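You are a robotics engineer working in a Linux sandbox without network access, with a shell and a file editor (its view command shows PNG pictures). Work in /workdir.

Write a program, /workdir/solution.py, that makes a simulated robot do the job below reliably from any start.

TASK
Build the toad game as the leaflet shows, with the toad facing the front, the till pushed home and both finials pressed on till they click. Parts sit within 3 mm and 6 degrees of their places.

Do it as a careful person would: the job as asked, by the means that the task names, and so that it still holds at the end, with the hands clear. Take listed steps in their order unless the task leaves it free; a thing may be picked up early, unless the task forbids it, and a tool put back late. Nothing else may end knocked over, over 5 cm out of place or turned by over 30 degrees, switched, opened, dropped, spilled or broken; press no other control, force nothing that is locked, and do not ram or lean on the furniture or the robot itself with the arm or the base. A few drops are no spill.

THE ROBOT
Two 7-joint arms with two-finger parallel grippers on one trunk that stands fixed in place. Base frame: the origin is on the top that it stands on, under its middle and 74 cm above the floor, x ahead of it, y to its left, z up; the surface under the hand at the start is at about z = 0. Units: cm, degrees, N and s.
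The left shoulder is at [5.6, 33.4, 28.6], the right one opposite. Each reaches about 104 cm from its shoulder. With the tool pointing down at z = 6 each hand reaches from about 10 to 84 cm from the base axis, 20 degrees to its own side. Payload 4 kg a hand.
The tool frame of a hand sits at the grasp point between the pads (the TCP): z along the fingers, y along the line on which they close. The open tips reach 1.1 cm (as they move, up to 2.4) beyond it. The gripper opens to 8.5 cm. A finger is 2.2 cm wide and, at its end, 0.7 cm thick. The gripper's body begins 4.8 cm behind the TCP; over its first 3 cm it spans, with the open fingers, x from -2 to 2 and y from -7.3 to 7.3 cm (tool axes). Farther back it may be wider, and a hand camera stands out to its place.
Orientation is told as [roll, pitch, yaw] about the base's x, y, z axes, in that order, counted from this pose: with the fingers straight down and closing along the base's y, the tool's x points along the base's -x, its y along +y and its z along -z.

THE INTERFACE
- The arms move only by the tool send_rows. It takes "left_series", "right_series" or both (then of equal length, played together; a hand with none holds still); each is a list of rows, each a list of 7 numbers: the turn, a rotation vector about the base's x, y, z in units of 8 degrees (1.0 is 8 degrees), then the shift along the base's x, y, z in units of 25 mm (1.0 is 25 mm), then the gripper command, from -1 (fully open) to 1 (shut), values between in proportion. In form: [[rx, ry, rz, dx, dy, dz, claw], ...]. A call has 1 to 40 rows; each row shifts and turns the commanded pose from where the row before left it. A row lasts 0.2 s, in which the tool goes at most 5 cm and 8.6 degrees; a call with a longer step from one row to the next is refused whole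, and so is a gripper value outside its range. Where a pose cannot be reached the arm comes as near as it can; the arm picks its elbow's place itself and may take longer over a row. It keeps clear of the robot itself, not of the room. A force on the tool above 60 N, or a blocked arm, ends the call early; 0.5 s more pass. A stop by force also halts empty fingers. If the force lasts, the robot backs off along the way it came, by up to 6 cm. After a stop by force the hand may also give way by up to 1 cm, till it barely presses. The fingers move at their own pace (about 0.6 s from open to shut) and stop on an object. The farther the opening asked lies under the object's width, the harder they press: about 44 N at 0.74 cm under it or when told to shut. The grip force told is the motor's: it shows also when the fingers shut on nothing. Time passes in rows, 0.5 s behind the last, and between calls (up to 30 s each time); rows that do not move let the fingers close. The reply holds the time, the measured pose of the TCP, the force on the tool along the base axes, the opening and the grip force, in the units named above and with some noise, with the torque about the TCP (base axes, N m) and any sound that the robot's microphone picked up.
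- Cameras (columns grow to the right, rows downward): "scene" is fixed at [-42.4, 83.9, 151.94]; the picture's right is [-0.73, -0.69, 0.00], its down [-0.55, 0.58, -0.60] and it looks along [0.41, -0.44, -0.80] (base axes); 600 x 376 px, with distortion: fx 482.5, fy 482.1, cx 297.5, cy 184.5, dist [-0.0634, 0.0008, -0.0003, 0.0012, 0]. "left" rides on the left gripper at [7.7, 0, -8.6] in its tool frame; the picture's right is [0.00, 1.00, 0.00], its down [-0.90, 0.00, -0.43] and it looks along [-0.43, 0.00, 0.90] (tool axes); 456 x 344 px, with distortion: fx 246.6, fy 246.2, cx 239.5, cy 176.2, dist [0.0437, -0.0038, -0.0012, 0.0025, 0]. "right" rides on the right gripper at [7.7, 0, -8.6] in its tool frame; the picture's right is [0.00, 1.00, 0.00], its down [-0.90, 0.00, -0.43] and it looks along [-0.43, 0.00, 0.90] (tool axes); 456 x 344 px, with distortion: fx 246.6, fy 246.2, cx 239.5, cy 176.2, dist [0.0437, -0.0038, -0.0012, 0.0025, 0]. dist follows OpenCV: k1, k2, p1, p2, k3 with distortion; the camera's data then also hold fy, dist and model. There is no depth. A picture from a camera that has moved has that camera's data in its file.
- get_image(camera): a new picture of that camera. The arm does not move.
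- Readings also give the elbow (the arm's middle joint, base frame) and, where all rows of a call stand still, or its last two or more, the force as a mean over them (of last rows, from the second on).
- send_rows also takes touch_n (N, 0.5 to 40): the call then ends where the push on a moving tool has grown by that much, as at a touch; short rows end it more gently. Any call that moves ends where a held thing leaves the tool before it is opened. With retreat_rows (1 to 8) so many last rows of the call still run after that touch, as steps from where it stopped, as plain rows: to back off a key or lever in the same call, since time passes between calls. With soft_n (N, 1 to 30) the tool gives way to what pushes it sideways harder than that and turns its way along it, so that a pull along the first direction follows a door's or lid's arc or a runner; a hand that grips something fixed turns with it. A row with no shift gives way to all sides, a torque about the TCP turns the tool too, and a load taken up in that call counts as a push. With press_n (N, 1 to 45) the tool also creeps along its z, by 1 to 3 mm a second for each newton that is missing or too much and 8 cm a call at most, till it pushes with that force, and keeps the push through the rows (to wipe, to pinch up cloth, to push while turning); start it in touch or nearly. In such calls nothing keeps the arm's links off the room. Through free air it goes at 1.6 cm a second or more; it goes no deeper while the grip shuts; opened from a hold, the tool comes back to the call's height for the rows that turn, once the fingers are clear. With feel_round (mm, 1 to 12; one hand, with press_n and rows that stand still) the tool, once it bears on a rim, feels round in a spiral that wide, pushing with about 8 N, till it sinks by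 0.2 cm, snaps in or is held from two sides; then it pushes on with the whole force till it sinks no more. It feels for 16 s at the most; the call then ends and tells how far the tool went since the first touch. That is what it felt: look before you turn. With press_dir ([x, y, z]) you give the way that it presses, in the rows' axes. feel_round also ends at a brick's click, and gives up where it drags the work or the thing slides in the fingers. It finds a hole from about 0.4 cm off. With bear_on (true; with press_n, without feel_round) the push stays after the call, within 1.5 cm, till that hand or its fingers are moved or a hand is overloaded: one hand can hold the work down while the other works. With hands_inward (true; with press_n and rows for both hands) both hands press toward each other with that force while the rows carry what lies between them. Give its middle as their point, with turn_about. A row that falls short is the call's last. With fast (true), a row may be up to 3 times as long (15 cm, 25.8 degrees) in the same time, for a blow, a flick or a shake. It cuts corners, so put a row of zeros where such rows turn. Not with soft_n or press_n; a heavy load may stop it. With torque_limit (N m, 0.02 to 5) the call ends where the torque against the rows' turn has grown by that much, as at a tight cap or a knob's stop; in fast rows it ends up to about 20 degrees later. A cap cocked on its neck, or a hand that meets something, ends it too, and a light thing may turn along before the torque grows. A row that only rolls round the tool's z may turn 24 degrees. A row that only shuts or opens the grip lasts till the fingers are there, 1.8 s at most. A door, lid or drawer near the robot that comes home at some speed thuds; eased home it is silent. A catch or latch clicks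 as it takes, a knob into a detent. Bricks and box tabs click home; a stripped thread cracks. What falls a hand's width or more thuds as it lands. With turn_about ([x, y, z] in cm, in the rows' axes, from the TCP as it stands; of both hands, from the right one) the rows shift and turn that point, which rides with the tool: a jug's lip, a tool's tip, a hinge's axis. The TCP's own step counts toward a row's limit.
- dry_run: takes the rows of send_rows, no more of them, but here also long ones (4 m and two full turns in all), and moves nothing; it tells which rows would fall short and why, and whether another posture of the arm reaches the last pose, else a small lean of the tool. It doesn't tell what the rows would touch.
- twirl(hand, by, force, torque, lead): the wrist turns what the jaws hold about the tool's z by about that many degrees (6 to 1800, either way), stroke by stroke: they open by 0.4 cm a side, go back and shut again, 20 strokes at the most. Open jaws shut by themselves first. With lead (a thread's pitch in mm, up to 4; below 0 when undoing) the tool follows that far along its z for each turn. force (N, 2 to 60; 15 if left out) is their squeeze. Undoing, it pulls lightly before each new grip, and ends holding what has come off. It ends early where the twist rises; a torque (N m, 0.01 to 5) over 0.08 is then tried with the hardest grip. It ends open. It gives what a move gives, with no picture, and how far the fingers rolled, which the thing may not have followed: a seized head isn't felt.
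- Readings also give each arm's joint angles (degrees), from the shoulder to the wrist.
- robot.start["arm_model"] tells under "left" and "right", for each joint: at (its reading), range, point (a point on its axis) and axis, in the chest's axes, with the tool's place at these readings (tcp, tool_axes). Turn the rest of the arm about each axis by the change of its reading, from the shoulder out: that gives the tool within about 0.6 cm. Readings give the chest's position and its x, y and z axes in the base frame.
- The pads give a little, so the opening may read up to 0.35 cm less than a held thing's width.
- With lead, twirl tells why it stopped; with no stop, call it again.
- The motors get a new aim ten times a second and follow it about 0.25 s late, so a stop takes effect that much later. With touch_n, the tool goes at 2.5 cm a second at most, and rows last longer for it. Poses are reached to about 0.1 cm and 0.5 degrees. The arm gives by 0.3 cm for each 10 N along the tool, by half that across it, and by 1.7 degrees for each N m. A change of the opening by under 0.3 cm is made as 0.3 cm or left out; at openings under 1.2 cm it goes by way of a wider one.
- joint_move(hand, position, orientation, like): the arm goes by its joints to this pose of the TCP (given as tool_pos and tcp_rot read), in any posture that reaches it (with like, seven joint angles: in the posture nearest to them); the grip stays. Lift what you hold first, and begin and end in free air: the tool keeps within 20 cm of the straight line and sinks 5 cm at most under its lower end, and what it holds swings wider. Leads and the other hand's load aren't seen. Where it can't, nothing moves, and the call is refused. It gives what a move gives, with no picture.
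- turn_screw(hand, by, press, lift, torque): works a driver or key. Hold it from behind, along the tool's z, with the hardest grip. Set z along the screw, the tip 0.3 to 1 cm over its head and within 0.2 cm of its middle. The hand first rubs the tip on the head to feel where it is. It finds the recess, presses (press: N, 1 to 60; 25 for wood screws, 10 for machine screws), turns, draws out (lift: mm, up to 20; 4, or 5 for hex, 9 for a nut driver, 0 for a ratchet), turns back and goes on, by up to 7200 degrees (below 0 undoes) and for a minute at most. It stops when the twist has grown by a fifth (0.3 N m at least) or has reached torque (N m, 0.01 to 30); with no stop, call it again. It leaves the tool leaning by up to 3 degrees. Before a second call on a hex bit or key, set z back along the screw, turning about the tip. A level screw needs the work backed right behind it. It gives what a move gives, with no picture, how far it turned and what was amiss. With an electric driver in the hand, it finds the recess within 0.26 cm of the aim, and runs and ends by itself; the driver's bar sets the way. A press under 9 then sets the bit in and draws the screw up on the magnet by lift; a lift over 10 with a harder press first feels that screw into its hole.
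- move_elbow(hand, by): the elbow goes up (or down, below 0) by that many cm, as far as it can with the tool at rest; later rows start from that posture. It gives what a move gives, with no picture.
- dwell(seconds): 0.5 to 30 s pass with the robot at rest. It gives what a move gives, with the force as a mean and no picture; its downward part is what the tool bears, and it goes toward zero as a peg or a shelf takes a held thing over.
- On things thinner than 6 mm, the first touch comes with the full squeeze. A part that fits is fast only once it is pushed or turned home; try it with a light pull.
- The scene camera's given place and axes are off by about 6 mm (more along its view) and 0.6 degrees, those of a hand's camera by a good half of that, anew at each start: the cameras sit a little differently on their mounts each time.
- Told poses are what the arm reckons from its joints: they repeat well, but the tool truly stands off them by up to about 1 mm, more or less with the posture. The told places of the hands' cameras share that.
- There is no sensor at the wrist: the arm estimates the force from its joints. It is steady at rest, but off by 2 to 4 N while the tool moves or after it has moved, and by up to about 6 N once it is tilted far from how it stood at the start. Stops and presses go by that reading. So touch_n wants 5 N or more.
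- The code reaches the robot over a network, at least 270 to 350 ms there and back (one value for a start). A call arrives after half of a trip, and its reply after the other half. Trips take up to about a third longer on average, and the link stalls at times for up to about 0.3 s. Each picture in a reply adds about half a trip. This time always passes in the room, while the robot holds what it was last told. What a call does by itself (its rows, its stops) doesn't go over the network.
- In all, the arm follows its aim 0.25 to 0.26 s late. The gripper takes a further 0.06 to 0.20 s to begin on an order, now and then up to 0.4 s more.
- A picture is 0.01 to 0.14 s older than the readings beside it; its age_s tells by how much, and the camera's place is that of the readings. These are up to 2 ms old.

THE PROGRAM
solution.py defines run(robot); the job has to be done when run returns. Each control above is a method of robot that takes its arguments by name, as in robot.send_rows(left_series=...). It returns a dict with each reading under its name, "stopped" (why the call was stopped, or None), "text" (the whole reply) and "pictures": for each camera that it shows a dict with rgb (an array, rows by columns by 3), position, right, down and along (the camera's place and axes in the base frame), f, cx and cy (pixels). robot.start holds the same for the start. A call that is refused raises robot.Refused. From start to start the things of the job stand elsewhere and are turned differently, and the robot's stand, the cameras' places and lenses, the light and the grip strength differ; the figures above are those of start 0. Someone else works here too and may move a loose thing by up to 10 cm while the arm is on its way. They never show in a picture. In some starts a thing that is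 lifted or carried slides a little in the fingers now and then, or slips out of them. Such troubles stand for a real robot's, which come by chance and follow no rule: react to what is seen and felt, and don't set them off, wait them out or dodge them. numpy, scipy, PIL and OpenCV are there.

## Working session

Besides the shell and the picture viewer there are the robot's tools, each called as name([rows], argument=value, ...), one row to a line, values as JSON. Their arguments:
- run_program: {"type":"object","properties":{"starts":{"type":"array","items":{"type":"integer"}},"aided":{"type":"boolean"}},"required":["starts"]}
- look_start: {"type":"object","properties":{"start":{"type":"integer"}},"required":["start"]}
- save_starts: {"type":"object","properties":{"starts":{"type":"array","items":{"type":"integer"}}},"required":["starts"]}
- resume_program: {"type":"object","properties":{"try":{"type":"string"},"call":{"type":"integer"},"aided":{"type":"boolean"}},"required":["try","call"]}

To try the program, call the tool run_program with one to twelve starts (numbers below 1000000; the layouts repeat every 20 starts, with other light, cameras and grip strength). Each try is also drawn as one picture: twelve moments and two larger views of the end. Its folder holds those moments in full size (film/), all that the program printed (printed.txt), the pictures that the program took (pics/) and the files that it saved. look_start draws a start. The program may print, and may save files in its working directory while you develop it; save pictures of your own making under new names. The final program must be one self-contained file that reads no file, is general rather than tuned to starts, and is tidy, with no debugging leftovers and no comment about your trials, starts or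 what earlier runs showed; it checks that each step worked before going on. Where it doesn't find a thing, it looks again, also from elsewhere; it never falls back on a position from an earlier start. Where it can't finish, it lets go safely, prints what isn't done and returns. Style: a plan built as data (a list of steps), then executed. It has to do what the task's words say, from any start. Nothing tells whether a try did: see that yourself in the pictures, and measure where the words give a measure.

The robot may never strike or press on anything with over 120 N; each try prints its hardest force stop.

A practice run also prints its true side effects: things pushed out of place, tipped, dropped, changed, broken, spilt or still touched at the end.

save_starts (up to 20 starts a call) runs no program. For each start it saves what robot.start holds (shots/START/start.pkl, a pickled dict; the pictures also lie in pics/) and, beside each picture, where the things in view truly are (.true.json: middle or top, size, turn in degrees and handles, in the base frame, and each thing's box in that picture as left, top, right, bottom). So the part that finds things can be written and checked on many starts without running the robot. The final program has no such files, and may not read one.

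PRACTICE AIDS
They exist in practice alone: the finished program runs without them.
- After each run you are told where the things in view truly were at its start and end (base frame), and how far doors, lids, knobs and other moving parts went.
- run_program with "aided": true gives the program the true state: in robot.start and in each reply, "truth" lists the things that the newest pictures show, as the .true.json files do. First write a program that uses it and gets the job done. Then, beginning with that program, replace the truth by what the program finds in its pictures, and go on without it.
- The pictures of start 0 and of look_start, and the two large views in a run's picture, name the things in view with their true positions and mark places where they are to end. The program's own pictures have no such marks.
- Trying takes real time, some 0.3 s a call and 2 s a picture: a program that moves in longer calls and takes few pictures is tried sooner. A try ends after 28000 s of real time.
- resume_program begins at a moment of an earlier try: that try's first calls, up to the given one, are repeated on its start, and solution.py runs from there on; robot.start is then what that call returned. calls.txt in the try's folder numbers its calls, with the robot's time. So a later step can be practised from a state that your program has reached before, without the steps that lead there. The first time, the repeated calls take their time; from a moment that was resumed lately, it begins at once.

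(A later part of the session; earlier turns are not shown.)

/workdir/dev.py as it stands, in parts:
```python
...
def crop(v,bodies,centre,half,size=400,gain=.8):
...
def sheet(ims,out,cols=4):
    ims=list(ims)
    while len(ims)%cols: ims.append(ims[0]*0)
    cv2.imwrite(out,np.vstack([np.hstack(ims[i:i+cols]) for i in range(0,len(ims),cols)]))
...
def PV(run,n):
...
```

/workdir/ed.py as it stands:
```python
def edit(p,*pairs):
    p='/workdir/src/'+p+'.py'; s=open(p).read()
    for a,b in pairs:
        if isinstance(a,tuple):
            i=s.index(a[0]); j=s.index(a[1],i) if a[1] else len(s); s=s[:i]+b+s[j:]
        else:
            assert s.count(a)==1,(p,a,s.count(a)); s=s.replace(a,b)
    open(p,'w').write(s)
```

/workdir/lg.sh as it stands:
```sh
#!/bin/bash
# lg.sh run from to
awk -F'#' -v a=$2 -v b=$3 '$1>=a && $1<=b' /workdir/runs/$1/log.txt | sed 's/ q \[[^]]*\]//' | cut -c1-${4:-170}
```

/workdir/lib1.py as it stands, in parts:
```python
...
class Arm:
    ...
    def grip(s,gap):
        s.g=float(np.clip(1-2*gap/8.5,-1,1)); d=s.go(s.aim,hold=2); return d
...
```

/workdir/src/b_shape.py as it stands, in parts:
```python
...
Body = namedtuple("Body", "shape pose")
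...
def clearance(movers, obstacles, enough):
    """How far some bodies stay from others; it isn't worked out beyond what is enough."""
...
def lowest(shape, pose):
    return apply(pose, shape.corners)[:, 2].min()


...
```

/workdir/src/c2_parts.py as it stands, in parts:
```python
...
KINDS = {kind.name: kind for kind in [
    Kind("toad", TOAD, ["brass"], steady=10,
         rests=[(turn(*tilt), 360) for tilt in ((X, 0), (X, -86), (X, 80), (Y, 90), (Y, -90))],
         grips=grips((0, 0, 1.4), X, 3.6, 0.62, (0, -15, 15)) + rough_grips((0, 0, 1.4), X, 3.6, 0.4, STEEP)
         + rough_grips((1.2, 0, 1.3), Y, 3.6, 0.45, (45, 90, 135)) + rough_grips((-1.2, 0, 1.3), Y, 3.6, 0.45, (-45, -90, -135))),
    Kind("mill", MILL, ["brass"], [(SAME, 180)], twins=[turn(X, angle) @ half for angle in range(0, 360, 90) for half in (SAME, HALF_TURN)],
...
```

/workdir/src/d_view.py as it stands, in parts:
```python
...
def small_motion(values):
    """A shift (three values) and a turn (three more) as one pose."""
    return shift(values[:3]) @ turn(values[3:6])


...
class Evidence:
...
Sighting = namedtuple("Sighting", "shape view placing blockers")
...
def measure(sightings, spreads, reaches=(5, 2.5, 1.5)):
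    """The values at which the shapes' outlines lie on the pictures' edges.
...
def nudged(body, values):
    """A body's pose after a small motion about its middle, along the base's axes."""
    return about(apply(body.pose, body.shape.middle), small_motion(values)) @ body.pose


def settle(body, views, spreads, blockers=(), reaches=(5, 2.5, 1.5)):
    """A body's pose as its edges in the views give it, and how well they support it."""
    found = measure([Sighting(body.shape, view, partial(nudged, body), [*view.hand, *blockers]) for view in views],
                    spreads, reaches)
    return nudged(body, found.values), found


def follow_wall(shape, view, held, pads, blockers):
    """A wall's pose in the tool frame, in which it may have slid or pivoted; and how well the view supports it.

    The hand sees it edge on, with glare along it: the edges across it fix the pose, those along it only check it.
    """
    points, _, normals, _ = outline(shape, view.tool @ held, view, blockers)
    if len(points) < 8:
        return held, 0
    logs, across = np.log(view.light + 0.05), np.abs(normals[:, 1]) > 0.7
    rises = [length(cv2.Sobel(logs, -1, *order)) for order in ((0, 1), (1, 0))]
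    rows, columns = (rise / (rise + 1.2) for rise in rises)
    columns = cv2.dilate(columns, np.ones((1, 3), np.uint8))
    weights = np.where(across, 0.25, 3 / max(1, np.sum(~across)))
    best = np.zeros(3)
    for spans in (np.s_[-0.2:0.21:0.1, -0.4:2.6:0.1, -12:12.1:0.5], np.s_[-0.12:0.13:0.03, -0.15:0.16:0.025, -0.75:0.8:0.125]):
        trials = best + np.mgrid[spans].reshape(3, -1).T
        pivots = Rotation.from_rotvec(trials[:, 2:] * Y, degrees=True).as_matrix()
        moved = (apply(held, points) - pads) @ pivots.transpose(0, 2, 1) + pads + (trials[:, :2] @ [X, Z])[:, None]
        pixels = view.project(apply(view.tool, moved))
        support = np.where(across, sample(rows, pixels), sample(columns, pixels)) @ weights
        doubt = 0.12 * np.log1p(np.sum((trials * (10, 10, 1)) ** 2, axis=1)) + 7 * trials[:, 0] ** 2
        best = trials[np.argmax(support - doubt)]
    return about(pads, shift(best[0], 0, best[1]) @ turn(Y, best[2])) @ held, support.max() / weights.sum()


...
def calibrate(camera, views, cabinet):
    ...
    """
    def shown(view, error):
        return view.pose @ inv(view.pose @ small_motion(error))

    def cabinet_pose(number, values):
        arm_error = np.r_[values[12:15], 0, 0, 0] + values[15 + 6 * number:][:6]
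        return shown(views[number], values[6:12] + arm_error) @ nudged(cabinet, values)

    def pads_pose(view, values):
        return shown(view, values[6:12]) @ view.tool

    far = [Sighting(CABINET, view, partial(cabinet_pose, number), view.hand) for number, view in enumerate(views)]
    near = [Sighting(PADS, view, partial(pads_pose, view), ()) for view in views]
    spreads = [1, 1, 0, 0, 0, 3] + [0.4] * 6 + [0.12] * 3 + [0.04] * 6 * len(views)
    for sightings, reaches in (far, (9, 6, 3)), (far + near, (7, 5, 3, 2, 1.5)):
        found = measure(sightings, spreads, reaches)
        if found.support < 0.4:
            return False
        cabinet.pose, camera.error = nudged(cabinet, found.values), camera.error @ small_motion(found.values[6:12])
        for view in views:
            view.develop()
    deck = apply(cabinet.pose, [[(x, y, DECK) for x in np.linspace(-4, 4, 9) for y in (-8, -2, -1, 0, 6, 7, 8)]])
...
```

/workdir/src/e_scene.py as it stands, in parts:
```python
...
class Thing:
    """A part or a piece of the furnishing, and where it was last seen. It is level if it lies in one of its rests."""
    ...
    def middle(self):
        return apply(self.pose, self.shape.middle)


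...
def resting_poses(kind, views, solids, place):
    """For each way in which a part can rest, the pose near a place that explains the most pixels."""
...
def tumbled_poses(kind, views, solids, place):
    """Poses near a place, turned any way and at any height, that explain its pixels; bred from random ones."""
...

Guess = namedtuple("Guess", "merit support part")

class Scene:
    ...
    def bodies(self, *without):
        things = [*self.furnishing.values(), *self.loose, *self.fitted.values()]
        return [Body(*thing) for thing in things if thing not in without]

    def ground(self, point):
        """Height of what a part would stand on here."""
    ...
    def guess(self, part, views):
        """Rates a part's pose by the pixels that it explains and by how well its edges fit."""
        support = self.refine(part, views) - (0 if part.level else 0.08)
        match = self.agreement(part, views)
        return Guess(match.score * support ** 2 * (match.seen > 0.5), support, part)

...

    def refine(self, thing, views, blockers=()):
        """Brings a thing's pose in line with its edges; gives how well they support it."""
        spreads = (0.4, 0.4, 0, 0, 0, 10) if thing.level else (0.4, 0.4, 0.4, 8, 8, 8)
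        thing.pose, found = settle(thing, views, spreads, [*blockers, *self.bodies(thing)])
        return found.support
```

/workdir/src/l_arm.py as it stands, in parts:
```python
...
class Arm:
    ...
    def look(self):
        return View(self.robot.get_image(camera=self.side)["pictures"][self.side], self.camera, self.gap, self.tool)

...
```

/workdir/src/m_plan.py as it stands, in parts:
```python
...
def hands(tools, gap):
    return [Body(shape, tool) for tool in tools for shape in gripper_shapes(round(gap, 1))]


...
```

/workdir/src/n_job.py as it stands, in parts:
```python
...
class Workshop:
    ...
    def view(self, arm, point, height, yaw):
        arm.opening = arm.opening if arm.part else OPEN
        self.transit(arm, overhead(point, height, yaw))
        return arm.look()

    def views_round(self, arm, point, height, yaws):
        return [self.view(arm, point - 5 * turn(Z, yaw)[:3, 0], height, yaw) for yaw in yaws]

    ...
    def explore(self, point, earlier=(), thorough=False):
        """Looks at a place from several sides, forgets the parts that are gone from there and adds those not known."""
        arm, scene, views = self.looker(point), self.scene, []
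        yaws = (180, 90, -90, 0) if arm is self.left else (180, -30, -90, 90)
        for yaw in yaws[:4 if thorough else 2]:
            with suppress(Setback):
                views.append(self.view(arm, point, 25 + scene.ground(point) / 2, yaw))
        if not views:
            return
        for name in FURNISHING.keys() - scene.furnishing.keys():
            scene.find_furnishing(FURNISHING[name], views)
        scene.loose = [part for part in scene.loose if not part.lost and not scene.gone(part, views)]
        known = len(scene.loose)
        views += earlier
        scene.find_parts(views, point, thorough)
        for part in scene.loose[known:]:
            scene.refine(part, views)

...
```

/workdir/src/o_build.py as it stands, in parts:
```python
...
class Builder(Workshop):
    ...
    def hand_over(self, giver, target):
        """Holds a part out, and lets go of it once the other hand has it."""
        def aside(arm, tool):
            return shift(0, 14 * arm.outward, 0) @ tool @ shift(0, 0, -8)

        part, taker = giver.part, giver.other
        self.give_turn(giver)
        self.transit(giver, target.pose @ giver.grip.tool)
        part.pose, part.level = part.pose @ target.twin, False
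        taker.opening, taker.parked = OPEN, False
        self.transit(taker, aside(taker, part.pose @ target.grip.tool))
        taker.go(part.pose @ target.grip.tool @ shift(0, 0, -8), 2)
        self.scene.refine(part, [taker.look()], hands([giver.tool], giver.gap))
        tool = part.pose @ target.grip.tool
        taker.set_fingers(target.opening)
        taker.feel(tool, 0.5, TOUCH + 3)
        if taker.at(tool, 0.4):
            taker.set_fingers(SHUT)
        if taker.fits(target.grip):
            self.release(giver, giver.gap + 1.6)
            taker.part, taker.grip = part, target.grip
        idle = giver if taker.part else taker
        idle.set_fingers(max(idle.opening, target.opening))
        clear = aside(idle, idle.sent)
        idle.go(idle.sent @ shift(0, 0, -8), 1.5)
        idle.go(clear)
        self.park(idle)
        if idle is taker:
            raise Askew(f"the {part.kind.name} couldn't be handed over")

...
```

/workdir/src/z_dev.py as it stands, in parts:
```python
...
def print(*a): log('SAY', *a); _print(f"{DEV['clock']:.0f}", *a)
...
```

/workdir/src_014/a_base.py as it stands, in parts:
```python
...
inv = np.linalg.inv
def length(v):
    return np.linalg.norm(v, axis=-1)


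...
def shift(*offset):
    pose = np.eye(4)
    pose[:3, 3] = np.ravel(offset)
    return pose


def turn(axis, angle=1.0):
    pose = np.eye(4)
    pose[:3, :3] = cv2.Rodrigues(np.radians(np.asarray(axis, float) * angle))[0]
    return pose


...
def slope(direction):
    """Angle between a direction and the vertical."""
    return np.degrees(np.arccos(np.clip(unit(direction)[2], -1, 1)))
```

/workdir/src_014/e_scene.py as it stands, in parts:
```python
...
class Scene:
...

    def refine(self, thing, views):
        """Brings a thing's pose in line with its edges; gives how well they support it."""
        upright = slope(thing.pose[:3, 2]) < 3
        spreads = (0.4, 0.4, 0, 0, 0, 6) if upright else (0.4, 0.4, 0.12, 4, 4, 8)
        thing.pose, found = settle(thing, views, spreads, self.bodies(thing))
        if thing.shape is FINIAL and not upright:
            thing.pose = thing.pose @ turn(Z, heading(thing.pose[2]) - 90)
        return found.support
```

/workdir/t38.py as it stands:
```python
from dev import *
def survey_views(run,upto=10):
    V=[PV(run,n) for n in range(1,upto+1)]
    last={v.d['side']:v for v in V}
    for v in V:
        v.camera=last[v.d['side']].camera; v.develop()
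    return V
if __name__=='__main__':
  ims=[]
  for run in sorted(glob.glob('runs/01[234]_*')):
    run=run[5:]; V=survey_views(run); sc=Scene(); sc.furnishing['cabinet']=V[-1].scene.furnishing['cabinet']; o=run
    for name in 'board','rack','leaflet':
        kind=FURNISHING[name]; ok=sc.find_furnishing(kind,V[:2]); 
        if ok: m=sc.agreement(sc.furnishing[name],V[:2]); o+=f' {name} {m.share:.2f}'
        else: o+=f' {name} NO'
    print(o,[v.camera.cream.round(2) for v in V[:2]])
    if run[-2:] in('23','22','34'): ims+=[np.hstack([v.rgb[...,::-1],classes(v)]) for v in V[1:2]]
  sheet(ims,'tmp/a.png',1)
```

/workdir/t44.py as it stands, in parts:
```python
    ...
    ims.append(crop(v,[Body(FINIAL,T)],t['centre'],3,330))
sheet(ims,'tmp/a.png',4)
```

run_program(starts=[27,38], aided=true)

```text
start 27: the program ran to its end; ended at 1088 s after 522 calls; force stops 0; side effects: none; picture: runs/015_start27/film.png
truly, at the start (base frame, cm): toad game cabinet middle [33.1, 4.6, 7.9], turned -153.0 degrees; back wall middle [34.0, 34.5, 5.0], turned 0.0 degrees; side wall middle [34.0, 29.0, 4.6], turned 0.0 degrees; side wall middle [34.0, 23.5, 4.6], turned 0.0 degrees; brass toad middle [36.1, -16.0, 3.5], turned -90.0 degrees; brass mill middle [42.5, -16.0, 1.9], turned -90.0 degrees; brass bridge middle [29.4, -30.1, 2.7], turned 176.0 degrees; brass bridge middle [36.5, -22.6, 2.7], turned -130.0 degrees; score till middle [28.0, -22.0, 2.3], turned -90.0 degrees; brass finial middle [43.8, -21.5, 1.9], turned 26.0 degrees; brass finial middle [43.0, -29.0, 2.4], turned -90.0 degrees; toad game leaflet middle [60.9, -30.2, 13.3], turned -86.0 degrees; brass parts board middle [34.5, -22.0, 1.0], turned -90.0 degrees; wall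 board rack middle [34.0, 29.0, 1.1], turned -90.0 degrees
truly, at the end (base frame, cm): toad game cabinet middle [33.1, 4.6, 7.9], turned -153.0 degrees; back wall middle [36.8, -2.4, 11.2], turned 27.0 degrees; side wall middle [24.3, 0.1, 10.8], turned -63.0 degrees; side wall middle [42.0, 9.1, 10.8], turned -63.0 degrees; brass toad middle [34.3, 2.6, 9.1], turned -153.0 degrees; brass mill middle [31.0, 8.7, 8.8], turned 28.0 degrees; brass bridge middle [25.9, 5.7, 8.3], turned -153.0 degrees; brass bridge middle [36.5, 11.1, 8.3], turned 27.0 degrees; score till middle [28.0, -22.0, 2.3], turned -90.0 degrees; brass finial middle [39.0, -39.9, 1.1], turned 37.0 degrees; brass finial middle [45.6, 2.1, 16.6], turned -178.0 degrees; wall board rack middle [34.0, 28.9, 1.1], turned -90.0 degrees; toad game leaflet middle [60.9, -30.2, 13.3], turned -86.0 degrees
655 right finial: the fingers didn't get hold of the finial
700 right finial: the fingers didn't get hold of the finial
791 right finial: a part isn't where it was seen
800 right finial: a part isn't where it was seen
808 right finial: a part isn't where it was seen
817 right finial: a part isn't where it was seen
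837 right finial: the fingers didn't get hold of the finial
940 right finial: the fingers didn't get hold of the finial
982 right finial: the fingers didn't get hold of the finial
1026 right finial: the fingers didn't get hold of the finial
1088 Not done: right finial, till

start 38: the program ran to its end; ended at 680 s after 366 calls; force stops 0; side effects: none; picture: runs/015_start38/film.png
truly, at the start (base frame, cm): toad game cabinet middle [34.3, 14.5, 7.9], turned -96.0 degrees; back wall middle [34.0, 44.5, 5.0], turned 0.0 degrees; side wall middle [34.0, 39.0, 4.6], turned 0.0 degrees; side wall middle [34.0, 33.5, 4.6], turned 0.0 degrees; brass toad middle [37.5, -7.0, 3.5], turned -93.0 degrees; brass mill middle [43.9, -7.3, 1.9], turned -93.0 degrees; brass bridge middle [36.9, -13.5, 2.7], turned 79.0 degrees; brass bridge middle [37.5, -19.4, 2.7], turned -3.0 degrees; score till middle [29.1, -12.7, 2.3], turned -93.0 degrees; brass finial middle [44.0, -15.8, 2.4], turned -93.0 degrees; brass finial middle [43.8, -20.3, 2.4], turned -93.0 degrees; brass parts board middle [35.6, -13.0, 1.0], turned -93.0 degrees; toad game leaflet middle [61.0, -18.5, 13.3], turned -92.0 degrees; wall board rack middle [34.0, 39.0, 1.1], turned -90.0 degrees
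truly, at the end (base frame, cm): toad game cabinet middle [34.3, 14.5, 7.9], turned -96.0 degrees; back wall middle [42.1, 13.8, 11.2], turned 84.0 degrees; side wall middle [33.3, 4.7, 10.8], turned -6.0 degrees; side wall middle [35.3, 24.4, 10.8], turned -6.0 degrees; brass toad middle [36.6, 14.4, 9.1], turned -96.0 degrees; brass mill middle [29.7, 15.0, 8.8], turned 84.0 degrees; brass bridge middle [30.7, 20.9, 8.3], turned 84.0 degrees; brass bridge middle [29.5, 9.0, 8.3], turned -96.0 degrees; score till middle [27.0, 15.3, 2.9], turned -96.0 degrees; brass finial middle [43.1, 23.6, 16.6], turned 171.0 degrees; brass finial middle [41.2, 3.9, 16.6], turned 20.0 degrees; wall board rack middle [34.0, 39.1, 1.1], turned -90.0 degrees
680 The toad game is built.
```

```bash
cd /workdir; grep -E "PICK|FOUND|EXPLORED|SAY" runs/015_start27/log.txt | tail -50 | cut -c1-190
```

```text
133#52 PICK mill right g [2] 5.4  cost 2.5 open 6.0 [42.6 -16.1 1.9] level lean 0
182#81 PICK bridge right g [0] 1.4  cost 1.5 open 3.0 [36.5 -22.7 2.7] level lean 0
231#111 PICK bridge right g [2] 1.4  cost 1.5 open 3.0 [29.3 -30.2 2.7] level lean 15
290#147 PICK back wall left g [0] 0.8  cost 2.5 open 2.4 [33.8 34.3 5.0] level lean 0
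358#182 PICK side wall left g [0] 0.8  cost 1.2 open 2.4 [33.9 23.3 4.6] level lean 0
434#225 PICK side wall left g [0] 0.8  cost 1.3 open 2.4 [33.9 28.8 4.6] level lean 0
513#269 PICK finial right g [1] 2.4  cost 2.1 open 4.0 [42.9 -29.1 2.4] level lean 0
574#306 PICK finial right g [17] 1.1 rough cost 7.9 open 2.7 [43.8 -21.5 1.9] level lean 11
631#332 EXPLORED views 54 57 5s
631#332 FOUND finial [38.9 -39.9 0.6] tilt 99  true [([39.0, -39.9, 1.1], 101, -84.0)]
631#332 PICK finial right g [17] 1.1 rough cost 8.0 open 2.7 [38.9 -39.9 0.6]  lean 16
655#344 SAY right finial: the fingers didn't get hold of the finial
675#352 EXPLORED views 59 62 5s
675#352 FOUND finial [38.8 -39.8 0.4] tilt 100  true [([38.9, -39.8, 1.1], 101, -83.0)]
675#352 PICK finial right g [16] 1.1 rough cost 8.0 open 2.7 [38.8 -39.8 0.4]  lean 16
700#363 SAY right finial: the fingers didn't get hold of the finial
718#371 EXPLORED views 64 67 4s
718#371 FOUND finial [38.6 -39.9 0.5] tilt 100  true [([38.7, -39.8, 1.1], 101, -97.0)]
718#371 PICK finial right g [10] 2.4 rough cost 6.4 open 4.0 [38.6 -39.9 0.5]  lean 1
778#397 EXPLORED views 69 72 6s
778#397 FOUND finial [39.5 -39.6 0.3] tilt 101  true [([39.5, -39.6, 1.1], 101, 10.0)]
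778#397 PICK finial right g [16] 1.1 rough cost 8.0 open 2.7 [39.5 -39.6 0.3]  lean 15
791#399 SAY right finial: a part isn't where it was seen
791#399 PICK finial right g [17] 1.1 rough cost 8.0 open 2.7 [39.0 -39.7 -0.1]  lean 15
800#401 SAY right finial: a part isn't where it was seen
800#401 PICK finial right g [16] 1.1 rough cost 8.1 open 2.7 [39.5 -39.3 -0.1]  lean 16
808#403 SAY right finial: a part isn't where it was seen
808#403 PICK finial right g [17] 1.1 rough cost 8.1 open 2.7 [39.0 -39.7 -0.0]  lean 17
817#405 SAY right finial: a part isn't where it was seen
817#405 PICK finial right g [16] 1.1 rough cost 8.1 open 2.7 [39.5 -39.3 -0.1]  lean 17
837#415 SAY right finial: the fingers didn't get hold of the finial
854#423 EXPLORED views 78 81 5s
854#423 FOUND finial [39.4 -39.5 0.5] tilt 100  true [([39.5, -39.4, 1.1], 101, 18.0)]
854#423 PICK finial right g [10] 2.4 rough cost 6.4 open 4.0 [39.4 -39.5 0.5]  lean 1
915#447 EXPLORED views 83 86 5s
915#447 FOUND finial [38.8 -40.1 0.6] tilt 100  true [([38.9, -40.0, 1.1], 101, 16.0)]
915#447 PICK finial right g [17] 1.1 rough cost 8.1 open 2.7 [38.8 -40.1 0.6]  lean 17
940#460 SAY right finial: the fingers didn't get hold of the finial
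960#468 EXPLORED views 88 91 5s
960#468 FOUND finial [38.8 -39.6 0.4] tilt 100  true [([38.9, -39.6, 1.1], 101, 31.0)]
960#468 PICK finial right g [16] 1.1 rough cost 8.1 open 2.7 [38.8 -39.6 0.4]  lean 18
982#476 SAY right finial: the fingers didn't get hold of the finial
999#484 EXPLORED views 93 96 6s
999#484 FOUND finial [38.8 -39.5 0.5] tilt 99  true [([38.9, -39.5, 1.1], 101, 31.0)]
999#484 PICK finial right g [16] 1.1 rough cost 9.0 open 2.7 [38.8 -39.5 0.5]  lean 40
1026#495 SAY right finial: the fingers didn't get hold of the finial
1043#503 EXPLORED views 98 101 5s
1043#503 FOUND finial [38.8 -39.5 0.4] tilt 102  true [([38.9, -39.4, 1.1], 101, 30.0)]
1043#503 PICK finial right g [10] 2.4 rough cost 6.5 open 4.0 [38.8 -39.5 0.4]  lean 3
1088#522 SAY Not done: right finial, till
```

```bash
cd /workdir && ./lg.sh 015_start27 545 705 160
```

```text
545#285 r feel<set_in 2 [45.92 1.39 18.41] e [0.01 -0.02 -0.70] 0.2 F [-1 0 2] g 2.41 TOUCH
545#285    short_by 0.80 0.80 0.80 
546#286 r set_in<deliver 1 [45.89 1.36 18.77] e [0.03 0.03 -0.01] 0.0 F [-2 0 2] g 2.41 
546#287 LOOK 51 r sight<set_in true-est [-0.21 0.10 -0.02] tilt 1/0.1 yaw -178.0/-3.3
546#287    measure cabinet track_cabinet<sight [-0.01 -0.01 -0.08] sup 0.63
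548#288 r close_in<set_in 1 [45.65 1.90 18.69] e [-0.00 -0.02 0.07] 0.4 F [-0 -0 2] g 2.41 
549#289 r close_in<set_in 2 [45.69 1.91 18.86] e [-0.04 -0.03 -0.10] 0.3 F [-0 0 2] g 2.41 
550#290 r close_in<set_in 2 [45.66 1.82 18.78] e [-0.01 0.06 -0.02] 0.2 F [-1 -1 -0] g 2.41 
552#291 r feel<set_in 4 [45.68 1.87 17.74] e [-0.03 0.01 -0.53] 0.2 F [-2 0 4] g 2.41 TOUCH
553#292 r feel<set_in 2 [45.70 1.87 17.74] e [-0.05 0.01 -0.53] 0.2 F [-2 -0 4] g 2.41 TOUCH
553#292    short_by 0.13 0.13 0.13 
553#292    short_by 0.13 0.13 0.13 
555#293 r set_fingers<release 1 [45.70 1.87 17.72] e [0.00 0.00 0.02] 0.0 F [-2 -1 3] g 3.96 
556#294 r deliver<advance 4 [45.66 1.84 20.72] e [0.04 0.03 0.01] 0.0 F [-1 0 -0] g 3.96 
557#295 r deliver<advance 1 [45.67 1.83 24.10] e [0.01 0.03 -0.10] 0.0 F [-2 -0 1] g 3.96 
559#296 r set_fingers<deliver 1 [45.68 1.83 24.00] e [-0.00 0.01 0.05] 0.1 F [-2 -0 2] g 8.51 
559#297 LOOK 52 r deliver<advance 
559#297    measure cabinet track_cabinet<inspect [0.03 -0.00 0.04] sup 0.66
559#297    advance ======== left finial True (2.5s)
561#298 r transit<dev_transit 1 [45.78 2.04 23.62] e [0.01 -0.05 0.05] 0.5 F [0 -0 3] g 1.12 
562#299 r set_fingers<press 1 [45.80 2.08 23.64] e [-0.02 -0.06 0.00] 0.5 F [0 -0 3] g 0.0 
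565#300 r feel<height 10 [45.80 1.95 20.73] e [-0.01 0.04 -0.76] 0.5 F [-2 -1 2] g 0.0 TOUCH
567#301 r feel<height 2 [45.81 1.91 20.73] e [-0.02 0.08 -0.76] 0.2 F [-2 -1 3] g 0.0 TOUCH
569#302 r press<press 6 press_n=25 [45.80 1.99 20.57] e [0.01 -0.08 0.16] 0.5 F [-5 -2 24] g 0.0  heard: snap
570#303 r press<press 2 [45.78 2.00 20.58] e [0.02 -0.05 1.12] 0.2 F [-1 2 7] g 0.0 
571#304 r feel<height 2 [45.77 1.97 20.61] e [0.02 0.02 -0.64] 0.2 F [-2 -0 3] g 0.0 TOUCH
572#305 r press<advance 2 [45.76 1.99 22.10] e [0.01 -0.02 0.01] 0.4 F [-1 -1 2] g 0.0 
574#306 r press<advance 1 [45.75 1.94 24.01] e [0.02 0.04 -0.01] 0.4 F [-2 -1 0] g 0.0 
574#306    advance ======== left finial True 
574#306 PICK finial right g [17] 1.1 rough cost 7.9 open 2.7 [43.8 -21.5 1.9] level lean 11
579#307 r transit<dev_transit 9 [44.32 -20.57 13.06] e [0.01 0.02 0.07] 0.4 F [-0 -1 2] g 8.48 
579#308 LOOK 53 r pick_up<dev_pick 
579#308    measure finial refine<confirm [0.10 -0.08 3.20] sup 0.76
581#309 r set_fingers<pick_up 1 [44.30 -20.55 13.08] e [0.03 -0.01 0.02] 0.4 F [-1 -1 2] g 2.71 
583#310 r close_in<pick_up 5 [43.80 -21.86 6.21] e [0.04 0.03 0.02] 0.6 F [-2 -2 1] g 2.71 
584#311 r close_in<pick_up 2 [43.79 -21.88 6.26] e [0.05 0.05 -0.03] 0.4 F [-1 -1 2] g 2.71 
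586#312 r close_in<pick_up 2 [43.82 -21.85 6.21] e [0.02 0.02 0.02] 0.5 F [-2 0 2] g 2.71 
587#313 r close_in<pick_up 2 [43.88 -21.76 6.17] e [-0.04 -0.07 0.06] 0.5 F [-1 1 2] g 2.71 
588#314 r feel<pick_up 2 [43.71 -21.99 5.32] e [0.04 -0.01 -0.04] 0.5 F [-0 1 1] g 2.71 
589#315 r set_fingers<pick_up 1 [43.75 -21.97 5.42] e [-0.02 -0.02 -0.12] 0.5 F [-0 1 3] g 0.99 
591#316 r pick_up<dev_pick 4 [43.97 -21.58 7.79] e [-0.01 0.02 0.02] 0.5 F [1 -1 1] g 0.99 
592#317 r pick_up<dev_pick 4 [43.93 -21.66 12.78] e [0.03 0.09 0.02] 0.5 F [-1 -0 1] g 0.99 
598#318 r transit<dev_transit 16 [38.73 -39.72 8.73] e [-0.00 0.02 0.01] 0.6 F [-1 1 2] g 0.99 
601#319 r feel<set_down 10 [38.66 -39.64 4.60] e [0.07 -0.06 -0.68] 0.6 F [-1 -0 2] g 0.99 TOUCH
603#320 r feel<set_down 2 [38.68 -39.65 4.60] e [0.05 -0.05 -0.68] 0.2 F [-1 -0 3] g 0.99 TOUCH
604#321 r set_fingers<release 1 [38.67 -39.66 4.59] e [0.01 0.01 0.01] 0.0 F [-1 -0 3] g 2.67 
606#322 r set_down<deliver 5 [39.64 -40.65 11.45] e [-0.02 0.05 0.02] 0.1 F [-2 1 1] g 2.67 
606#322    advance ======== right finial False (4.9s)
608#323 r transit<dev_transit 7 [39.58 -40.64 33.99] e [0.05 0.02 0.01] 0.2 F [-1 1 1] g 8.51 
614#324 JOINT_MOVE right [39 -40 34] [-37 10 -29 109 5 63 6]
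616#325 r transit<dev_transit 3 [38.91 -39.98 24.96] e [0.03 0.04 0.04] 0.4 F [-3 0 2] g 8.51 
616#326 LOOK 54 r view<explore 
621#327 r transit<dev_transit 21 [38.90 -39.95 24.96] e [0.04 0.01 0.04] 0.5 F [-3 -0 1] g 8.51 
621#328 LOOK 55 r view<explore 
624#329 r transit<dev_transit 9 [38.95 -40.01 24.98] e [-0.01 0.07 0.02] 0.2 F [-2 1 2] g 8.51 
624#330 LOOK 56 r view<explore 
631#331 r transit<dev_transit 25 [38.95 -39.99 24.97] e [-0.01 0.05 0.03] 0.5 F [-2 -0 2] g 8.51 
631#332 LOOK 57 r view<explore 
631#332    find_parts till[28.0 -22.0 2.3]/0 finial[38.9 -39.9 0.5]/103 (4.8s)
631#332    measure finial refine<explore [-0.01 0.01 0.09 -1.65 -3.96 -0.66] sup 0.64
631#332 EXPLORED views 54 57 5s
631#332 FOUND finial [38.9 -39.9 0.6] tilt 99  true [([39.0, -39.9, 1.1], 101, -84.0)]
631#332 PICK finial right g [17] 1.1 rough cost 8.0 open 2.7 [38.9 -39.9 0.6]  lean 16
641#333 r transit<dev_transit 7 [38.83 -41.02 11.82] e [0.06 0.03 -0.02] 0.5 F [-1 -1 1] g 8.51 
641#334 LOOK 58 r pick_up<dev_pick 
641#334    measure finial refine<confirm [0.12 0.29 -0.09 1.03 2.90 2.41] sup 0.84
643#335 r set_fingers<pick_up 1 [38.83 -41.02 11.81] e [0.03 0.01 -0.00] 0.6 F [-1 -1 1] g 2.67 
644#336 r close_in<pick_up 5 [38.39 -40.03 5.15] e [0.03 -0.01 0.01] 0.4 F [-2 1 3] g 2.67 
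646#337 r close_in<pick_up 2 [38.43 -40.05 5.19] e [-0.01 0.01 -0.03] 0.4 F [-2 1 3] g 2.67 
647#338 r close_in<pick_up 2 [38.43 -40.05 5.20] e [-0.01 0.01 -0.04] 0.5 F [-0 2 2] g 2.67 
648#339 r close_in<pick_up 2 [38.44 -40.06 5.15] e [-0.02 0.02 0.01] 0.5 F [-2 1 3] g 2.67 
650#340 r feel<pick_up 3 [38.43 -40.05 4.42] e [-0.16 0.16 -0.57] 0.5 F [-1 1 3] g 2.67 TOUCH
651#341 r feel<pick_up 2 [38.34 -40.04 4.42] e [-0.07 0.15 -0.57] 0.7 F [-1 0 1] g 2.67 TOUCH
653#342 r feel<pick_up 2 [38.34 -39.99 4.44] e [-0.07 0.10 -0.59] 0.3 F [-1 1 1] g 2.67 TOUCH
654#343 r set_fingers<pick_up 1 [38.32 -40.00 4.45] e [0.02 0.01 -0.01] 0.6 F [-1 1 1] g 2.67 
655#344 r pick_up<dev_pick 3 [39.28 -40.92 12.38] e [-0.02 0.02 -0.04] 0.5 F [-2 -1 2] g 2.67 
655#344 SAY right finial: the fingers didn't get hold of the finial
660#345 r transit<dev_transit 19 [39.06 -39.56 25.09] e [-0.05 -0.08 -0.09] 0.4 F [-2 0 2] g 8.51 
660#346 LOOK 59 r view<explore 
665#347 r transit<dev_transit 21 [39.03 -39.58 25.07] e [-0.02 -0.06 -0.07] 0.7 F [-0 -0 4] g 8.51 
665#348 LOOK 60 r view<explore 
669#349 r transit<dev_transit 9 [39.00 -39.65 24.95] e [0.01 0.01 0.05] 0.2 F [-0 -1 1] g 8.51 
669#350 LOOK 61 r view<explore 
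675#351 r transit<dev_transit 25 [38.98 -39.62 24.95] e [0.03 -0.02 0.05] 0.4 F [-0 -1 2] g 8.51 
675#352 LOOK 62 r view<explore 
675#352    find_parts till[28.0 -22.0 2.3]/0 finial[38.8 -39.8 0.4]/103 (4.9s)
675#352    measure finial refine<explore [-0.01 0.01 0.04 -4.67 -0.70 -0.40] sup 0.66
675#352 EXPLORED views 59 62 5s
675#352 FOUND finial [38.8 -39.8 0.4] tilt 100  true [([38.9, -39.8, 1.1], 101, -83.0)]
675#352 PICK finial right g [16] 1.1 rough cost 8.0 open 2.7 [38.8 -39.8 0.4]  lean 16
688#353 r transit<dev_transit 19 [39.98 -39.79 11.60] e [-0.10 -0.08 0.04] 0.3 F [-2 0 1] g 8.51 
688#354 LOOK 63 r pick_up<dev_pick 
688#354    measure finial refine<confirm [-0.33 -0.12 -0.42 3.49 1.22 -0.22] sup 0.70
690#355 r set_fingers<pick_up 1 [40.00 -39.80 11.64] e [-0.07 -0.03 -0.02] 0.3 F [-1 -0 1] g 2.77 
691#356 r close_in<pick_up 5 [38.80 -39.47 4.71] e [0.02 0.06 -0.03] 0.3 F [-2 -1 2] g 2.77 
693#357 r close_in<pick_up 2 [38.87 -39.34 4.70] e [-0.05 -0.07 -0.02] 0.3 F [-1 -0 2] g 2.77 
694#358 r close_in<pick_up 2 [38.83 -39.46 4.71] e [-0.01 0.05 -0.03] 0.3 F [-2 -1 2] g 2.77 
695#359 r close_in<pick_up 2 [38.83 -39.45 4.70] e [-0.01 0.04 -0.02] 0.3 F [-1 -1 2] g 2.77 
696#360 r feel<pick_up 3 [38.88 -39.39 4.49] e [-0.22 0.13 -1.12] 0.3 F [-2 -0 4] g 2.77 TOUCH
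698#361 r feel<pick_up 3 [38.89 -39.41 4.47] e [-0.23 0.15 -1.10] 0.5 F [-2 -0 3] g 2.77 TOUCH
699#362 r set_fingers<pick_up 1 [38.77 -39.40 4.51] e [0.12 -0.01 -0.04] 0.7 F [-2 -1 2] g 2.77 
700#363 r pick_up<dev_pick 3 [39.69 -40.34 12.40] e [0.04 0.00 -0.00] 0.1 F [-2 -0 3] g 2.77 
700#363 SAY right finial: the fingers didn't get hold of the finial
702#364 r transit<dev_transit 7 [38.50 -39.95 24.99] e [-0.05 0.01 0.01] 0.4 F [-1 0 1] g 8.51 
702#365 LOOK 64 r view<explore 
```

```bash
cd /workdir && cat > t53.py <<'E'
from dev import *
run=sys.argv[1]; ns=eval(sys.argv[2]); kind=KINDS[sys.argv[3]]
V=[PV(run,n) for n in ns]; sc=V[-1].scene
T=[t for t in V[-1].d['truth'] if kind.name in t['name'].replace('toad game','')]
at=np.array(eval(sys.argv[4])) if len(sys.argv)>4 else None
t=min(T,key=lambda t:length(np.array(t['centre'])[:2]-at[:2])); print(t['centre'],t['tilt'],t['yaw'])
sc.loose=[p for p in sc.loose if not (p.kind is kind and length(p.middle[:2]-at[:2])<12)]
spots=sc.spots(V,kind.colours[0],at); print([s[1].round(1) for s in spots])
G=[]
for spot in spots[:2]:
    for pose in resting_poses(kind,V,*spot):
        g=sc.guess(Thing(kind,pose),V); G.append(g); print('rest',g.part.middle.round(2),round(slope(g.part.pose[:3,2])),round(g.merit,2),round(g.support,2))
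t0=time.time()
H=[sc.guess(Thing(kind,pose,False),V) for pose in tumbled_poses(kind,V,*spots[0])]
for g in H: print('tumb',g.part.middle.round(2),round(slope(g.part.pose[:3,2])),round(g.merit,2),round(g.support,2))
print(time.time()-t0)
ims=[]
for L in G,H:
    if L: g=max(L,key=lambda g:g.merit); ims+=[crop(v,[Body(*g.part)],t['centre'],kind.shape.radius*1.6,320) for v in V]
sheet(ims,'tmp/a.png',len(V))
E
python t53.py 015_start27 "range(54,58)" finial "(39,-40,0)"
```

```text
[39.0, -39.9, 1.1] 101 -84.0
[array([ 38.9, -39.7,   0. ])]
rest [ 38.67 -39.65   1.62] 0 1.45 0.32
rest [ 38.83 -39.93   1.08] 101 4.56 0.49
tumb [ 38.88 -39.92   0.59] 99 7.17 0.59
tumb [ 38.89 -39.92   0.62] 99 7.28 0.59
tumb [ 38.9  -39.93   0.53] 103 6.66 0.56
tumb [ 38.9  -39.93   0.55] 103 6.15 0.54
tumb [ 38.89 -39.92   0.59] 99 7.06 0.58
tumb [ 38.89 -39.92   0.61] 99 6.68 0.57
tumb [ 38.89 -39.92   0.61] 99 7.11 0.58
tumb [ 38.89 -39.92   0.6 ] 99 7.07 0.58
3.919663429260254
```

View /workdir/tmp/a.png

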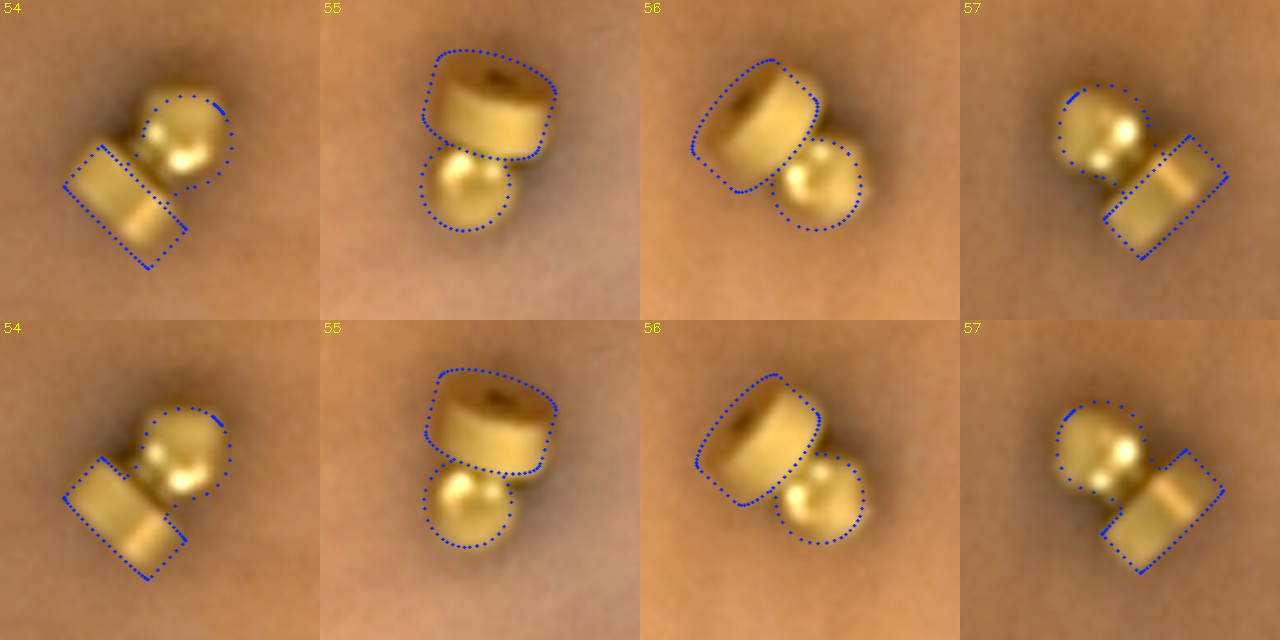

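```bash
cd /workdir && python - <<'E'
from ed import edit
edit('d_view',(("def settle(body","def follow_wall"),'''def shown(view, error):
    """How things seem to move if a view's camera is off by a small motion."""
    return view.pose @ inv(view.pose @ small_motion(error))


def settle(body, views, spreads, blockers=(), reaches=(5, 2.5, 1.5)):
    """A body's pose as its edges in the views give it, and how well they support it.

    Several views also tell what is left of the error in the camera's bearing.
    """
    def placing(view, values):
        return shown(view, np.r_[0, 0, 0, values[6:], 0]) @ nudged(body, values)

    sightings = [Sighting(body.shape, view, partial(placing, view), [*view.hand, *blockers]) for view in views]
    bearing = 0.2 if len(views) > 1 else 0
    found = measure(sightings, [*spreads, bearing, bearing], reaches)
    return nudged(body, found.values), found


'''),
("""    def shown(view, error):
        return view.pose @ inv(view.pose @ small_motion(error))

""",""))
edit('e_scene',(("    def refine(self",None),'''    def refine(self, thing, views):
        """Brings a thing's pose in line with its edges; gives how well they support it."""
        others = self.bodies(thing)
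        if not thing.level and len(views) > 1:
            thing.pose = grounded(thing.shape, settle(thing, views, (0.4, 0.4, 0.4, 8, 8, 8), others)[0], others)
        thing.pose, found = settle(thing, views, (0.4, 0.4, 0, 0, 0, 10), others)
        return found.support
'''),
("Guess = namedtuple",'''def grounded(shape, pose, others):
    """Pictures tell a height badly: this lets a body down, or up, onto what lies just under it."""
    poses = [shift(0, 0, lift) @ pose for lift in np.arange(-1, 1.01, 0.05)]
    free = np.array([min(clearance([Body(shape, pose)], others, 0.1), lowest(shape, pose)) for pose in poses])
    first = np.argmax(free > min(free[-1], 0) - 0.04)
    return poses[first] if first else pose


Guess = namedtuple'''))
edit('o_build',("        part.pose, part.level = part.pose @ target.twin, False\n","        part.pose = part.pose @ target.twin\n"),
("""        self.scene.refine(part, [taker.look()], hands([giver.tool], giver.gap))
        tool = part.pose @ target.grip.tool
""","""        seen, _ = settle(part, [taker.look()], (0.3, 0.3, 0.3, 3, 3, 3), hands([giver.tool], giver.gap))
        tool = seen @ target.grip.tool
"""))
edit('n_job',("views.append(self.view(arm, point, 25 + scene.ground(point) / 2, yaw))","views += self.views_round(arm, point, 25 + scene.ground(point) / 2, [yaw], 6 * thorough)"),
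("""    def views_round(self, arm, point, height, yaws):
        return [self.view(arm, point - 5 * turn(Z, yaw)[:3, 0], height, yaw) for yaw in yaws]""","""    def views_round(self, arm, point, height, yaws, off=5):
        return [self.view(arm, point - off * turn(Z, yaw)[:3, 0], height, yaw) for yaw in yaws]"""))
E
python t53.py 015_start27 "range(54,58)" finial "(39,-40,0)"; python t53.py 015_start27 "range(69,73)" finial "(39,-40,0)"; OMP_NUM_THREADS=1 python t45.py
```

```text
[39.0, -39.9, 1.1] 101 -84.0
[array([ 38.9, -39.7,   0. ])]
rest [ 38.6  -39.66   1.62] 0 1.34 0.31
rest [ 38.86 -39.97   1.08] 101 6.52 0.58
tumb [ 38.84 -39.97   1.07] 99 4.57 0.49
tumb [ 38.85 -39.97   1.1 ] 99 4.37 0.48
tumb [ 38.84 -39.96   1.07] 103 4.49 0.48
tumb [ 38.84 -39.96   1.1 ] 99 4.23 0.47
tumb [ 38.84 -39.95   1.1 ] 99 4.39 0.48
tumb [ 38.85 -39.98   1.11] 99 3.89 0.45
tumb [ 38.85 -39.97   1.08] 99 4.21 0.47
tumb [ 38.86 -39.97   1.11] 99 4.11 0.46
5.007324457168579
[39.5, -39.6, 1.1] 101 10.0
[array([ 39.4, -39.4,   0. ])]
rest [ 39.4  -39.44   1.62] 0 1.22 0.31
rest [ 39.35 -39.65   1.08] 101 5.22 0.54
tumb [ 39.38 -39.64   0.82] 101 4.81 0.5
tumb [ 39.37 -39.64   0.96] 100 4.37 0.49
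tumb [ 39.36 -39.64   0.92] 100 5.0 0.52
tumb [ 39.39 -39.64   0.82] 101 4.76 0.5
tumb [ 39.35 -39.63   0.97] 100 4.34 0.48
tumb [ 39.38 -39.62   0.8 ] 101 4.91 0.51
tumb [ 39.36 -39.66   0.93] 100 4.54 0.5
tumb [ 39.38 -39.63   0.81] 101 4.85 0.51
4.928894281387329
012_start0 cab0.2 lea0.6 boa0.2 rac0.5 n=10 18s
012_start1 cab0.2 lea0.2 boa0.1 rac0.4 n=10 16s
012_start4 cab0.1 boa0.1 lea0.5 rac0.1 n=10 16s
013_start0 cab0.2 lea0.9 boa0.2 rac0.5 n=10 17s
013_start17 cab0.1 boa0.4 lea0.5 rac0.2 n=10 19s
013_start4 cab0.1 boa0.1 lea0.5 rac0.2 n=10 18s
013_start6 cab0.1 lea0.5 boa0.1 rac0.1 n=10 17s
014_start21 cab0.0 lea0.5 boa0.1 rac0.1 n=10 16s
014_start22 cab0.2 lea0.4 boa0.1 rac0.3 n=10 16s
014_start23 cab0.2 lea1.0 boa0.3 rac0.5 MISSING back wall MISSING side wall MISSING side wall n=7 10s
014_start26 cab0.1 lea0.7 boa0.1 rac0.2 n=10 21s
014_start27 cab0.1 lea0.4 boa0.2 rac0.3 n=10 17s
014_start29 cab0.2 lea3.5 boa0.1 rac0.4 finial 0.20/7 n=10 14s
014_start30 cab0.2 lea1.7 boa0.3 rac0.2 n=10 16s
014_start32 cab0.1 lea0.6 boa0.3 n=10 14s
014_start34 cab0.1 lea0.3 n=10 18s
014_start36 cab0.1 rac0.1 lea0.5 boa0.2 n=10 15s
014_start38 cab0.1 lea0.6 rac0.8 boa0.1 n=10 14s
014_start39 cab0.1 lea0.6 boa0.2 rac0.1 n=10 17s
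```

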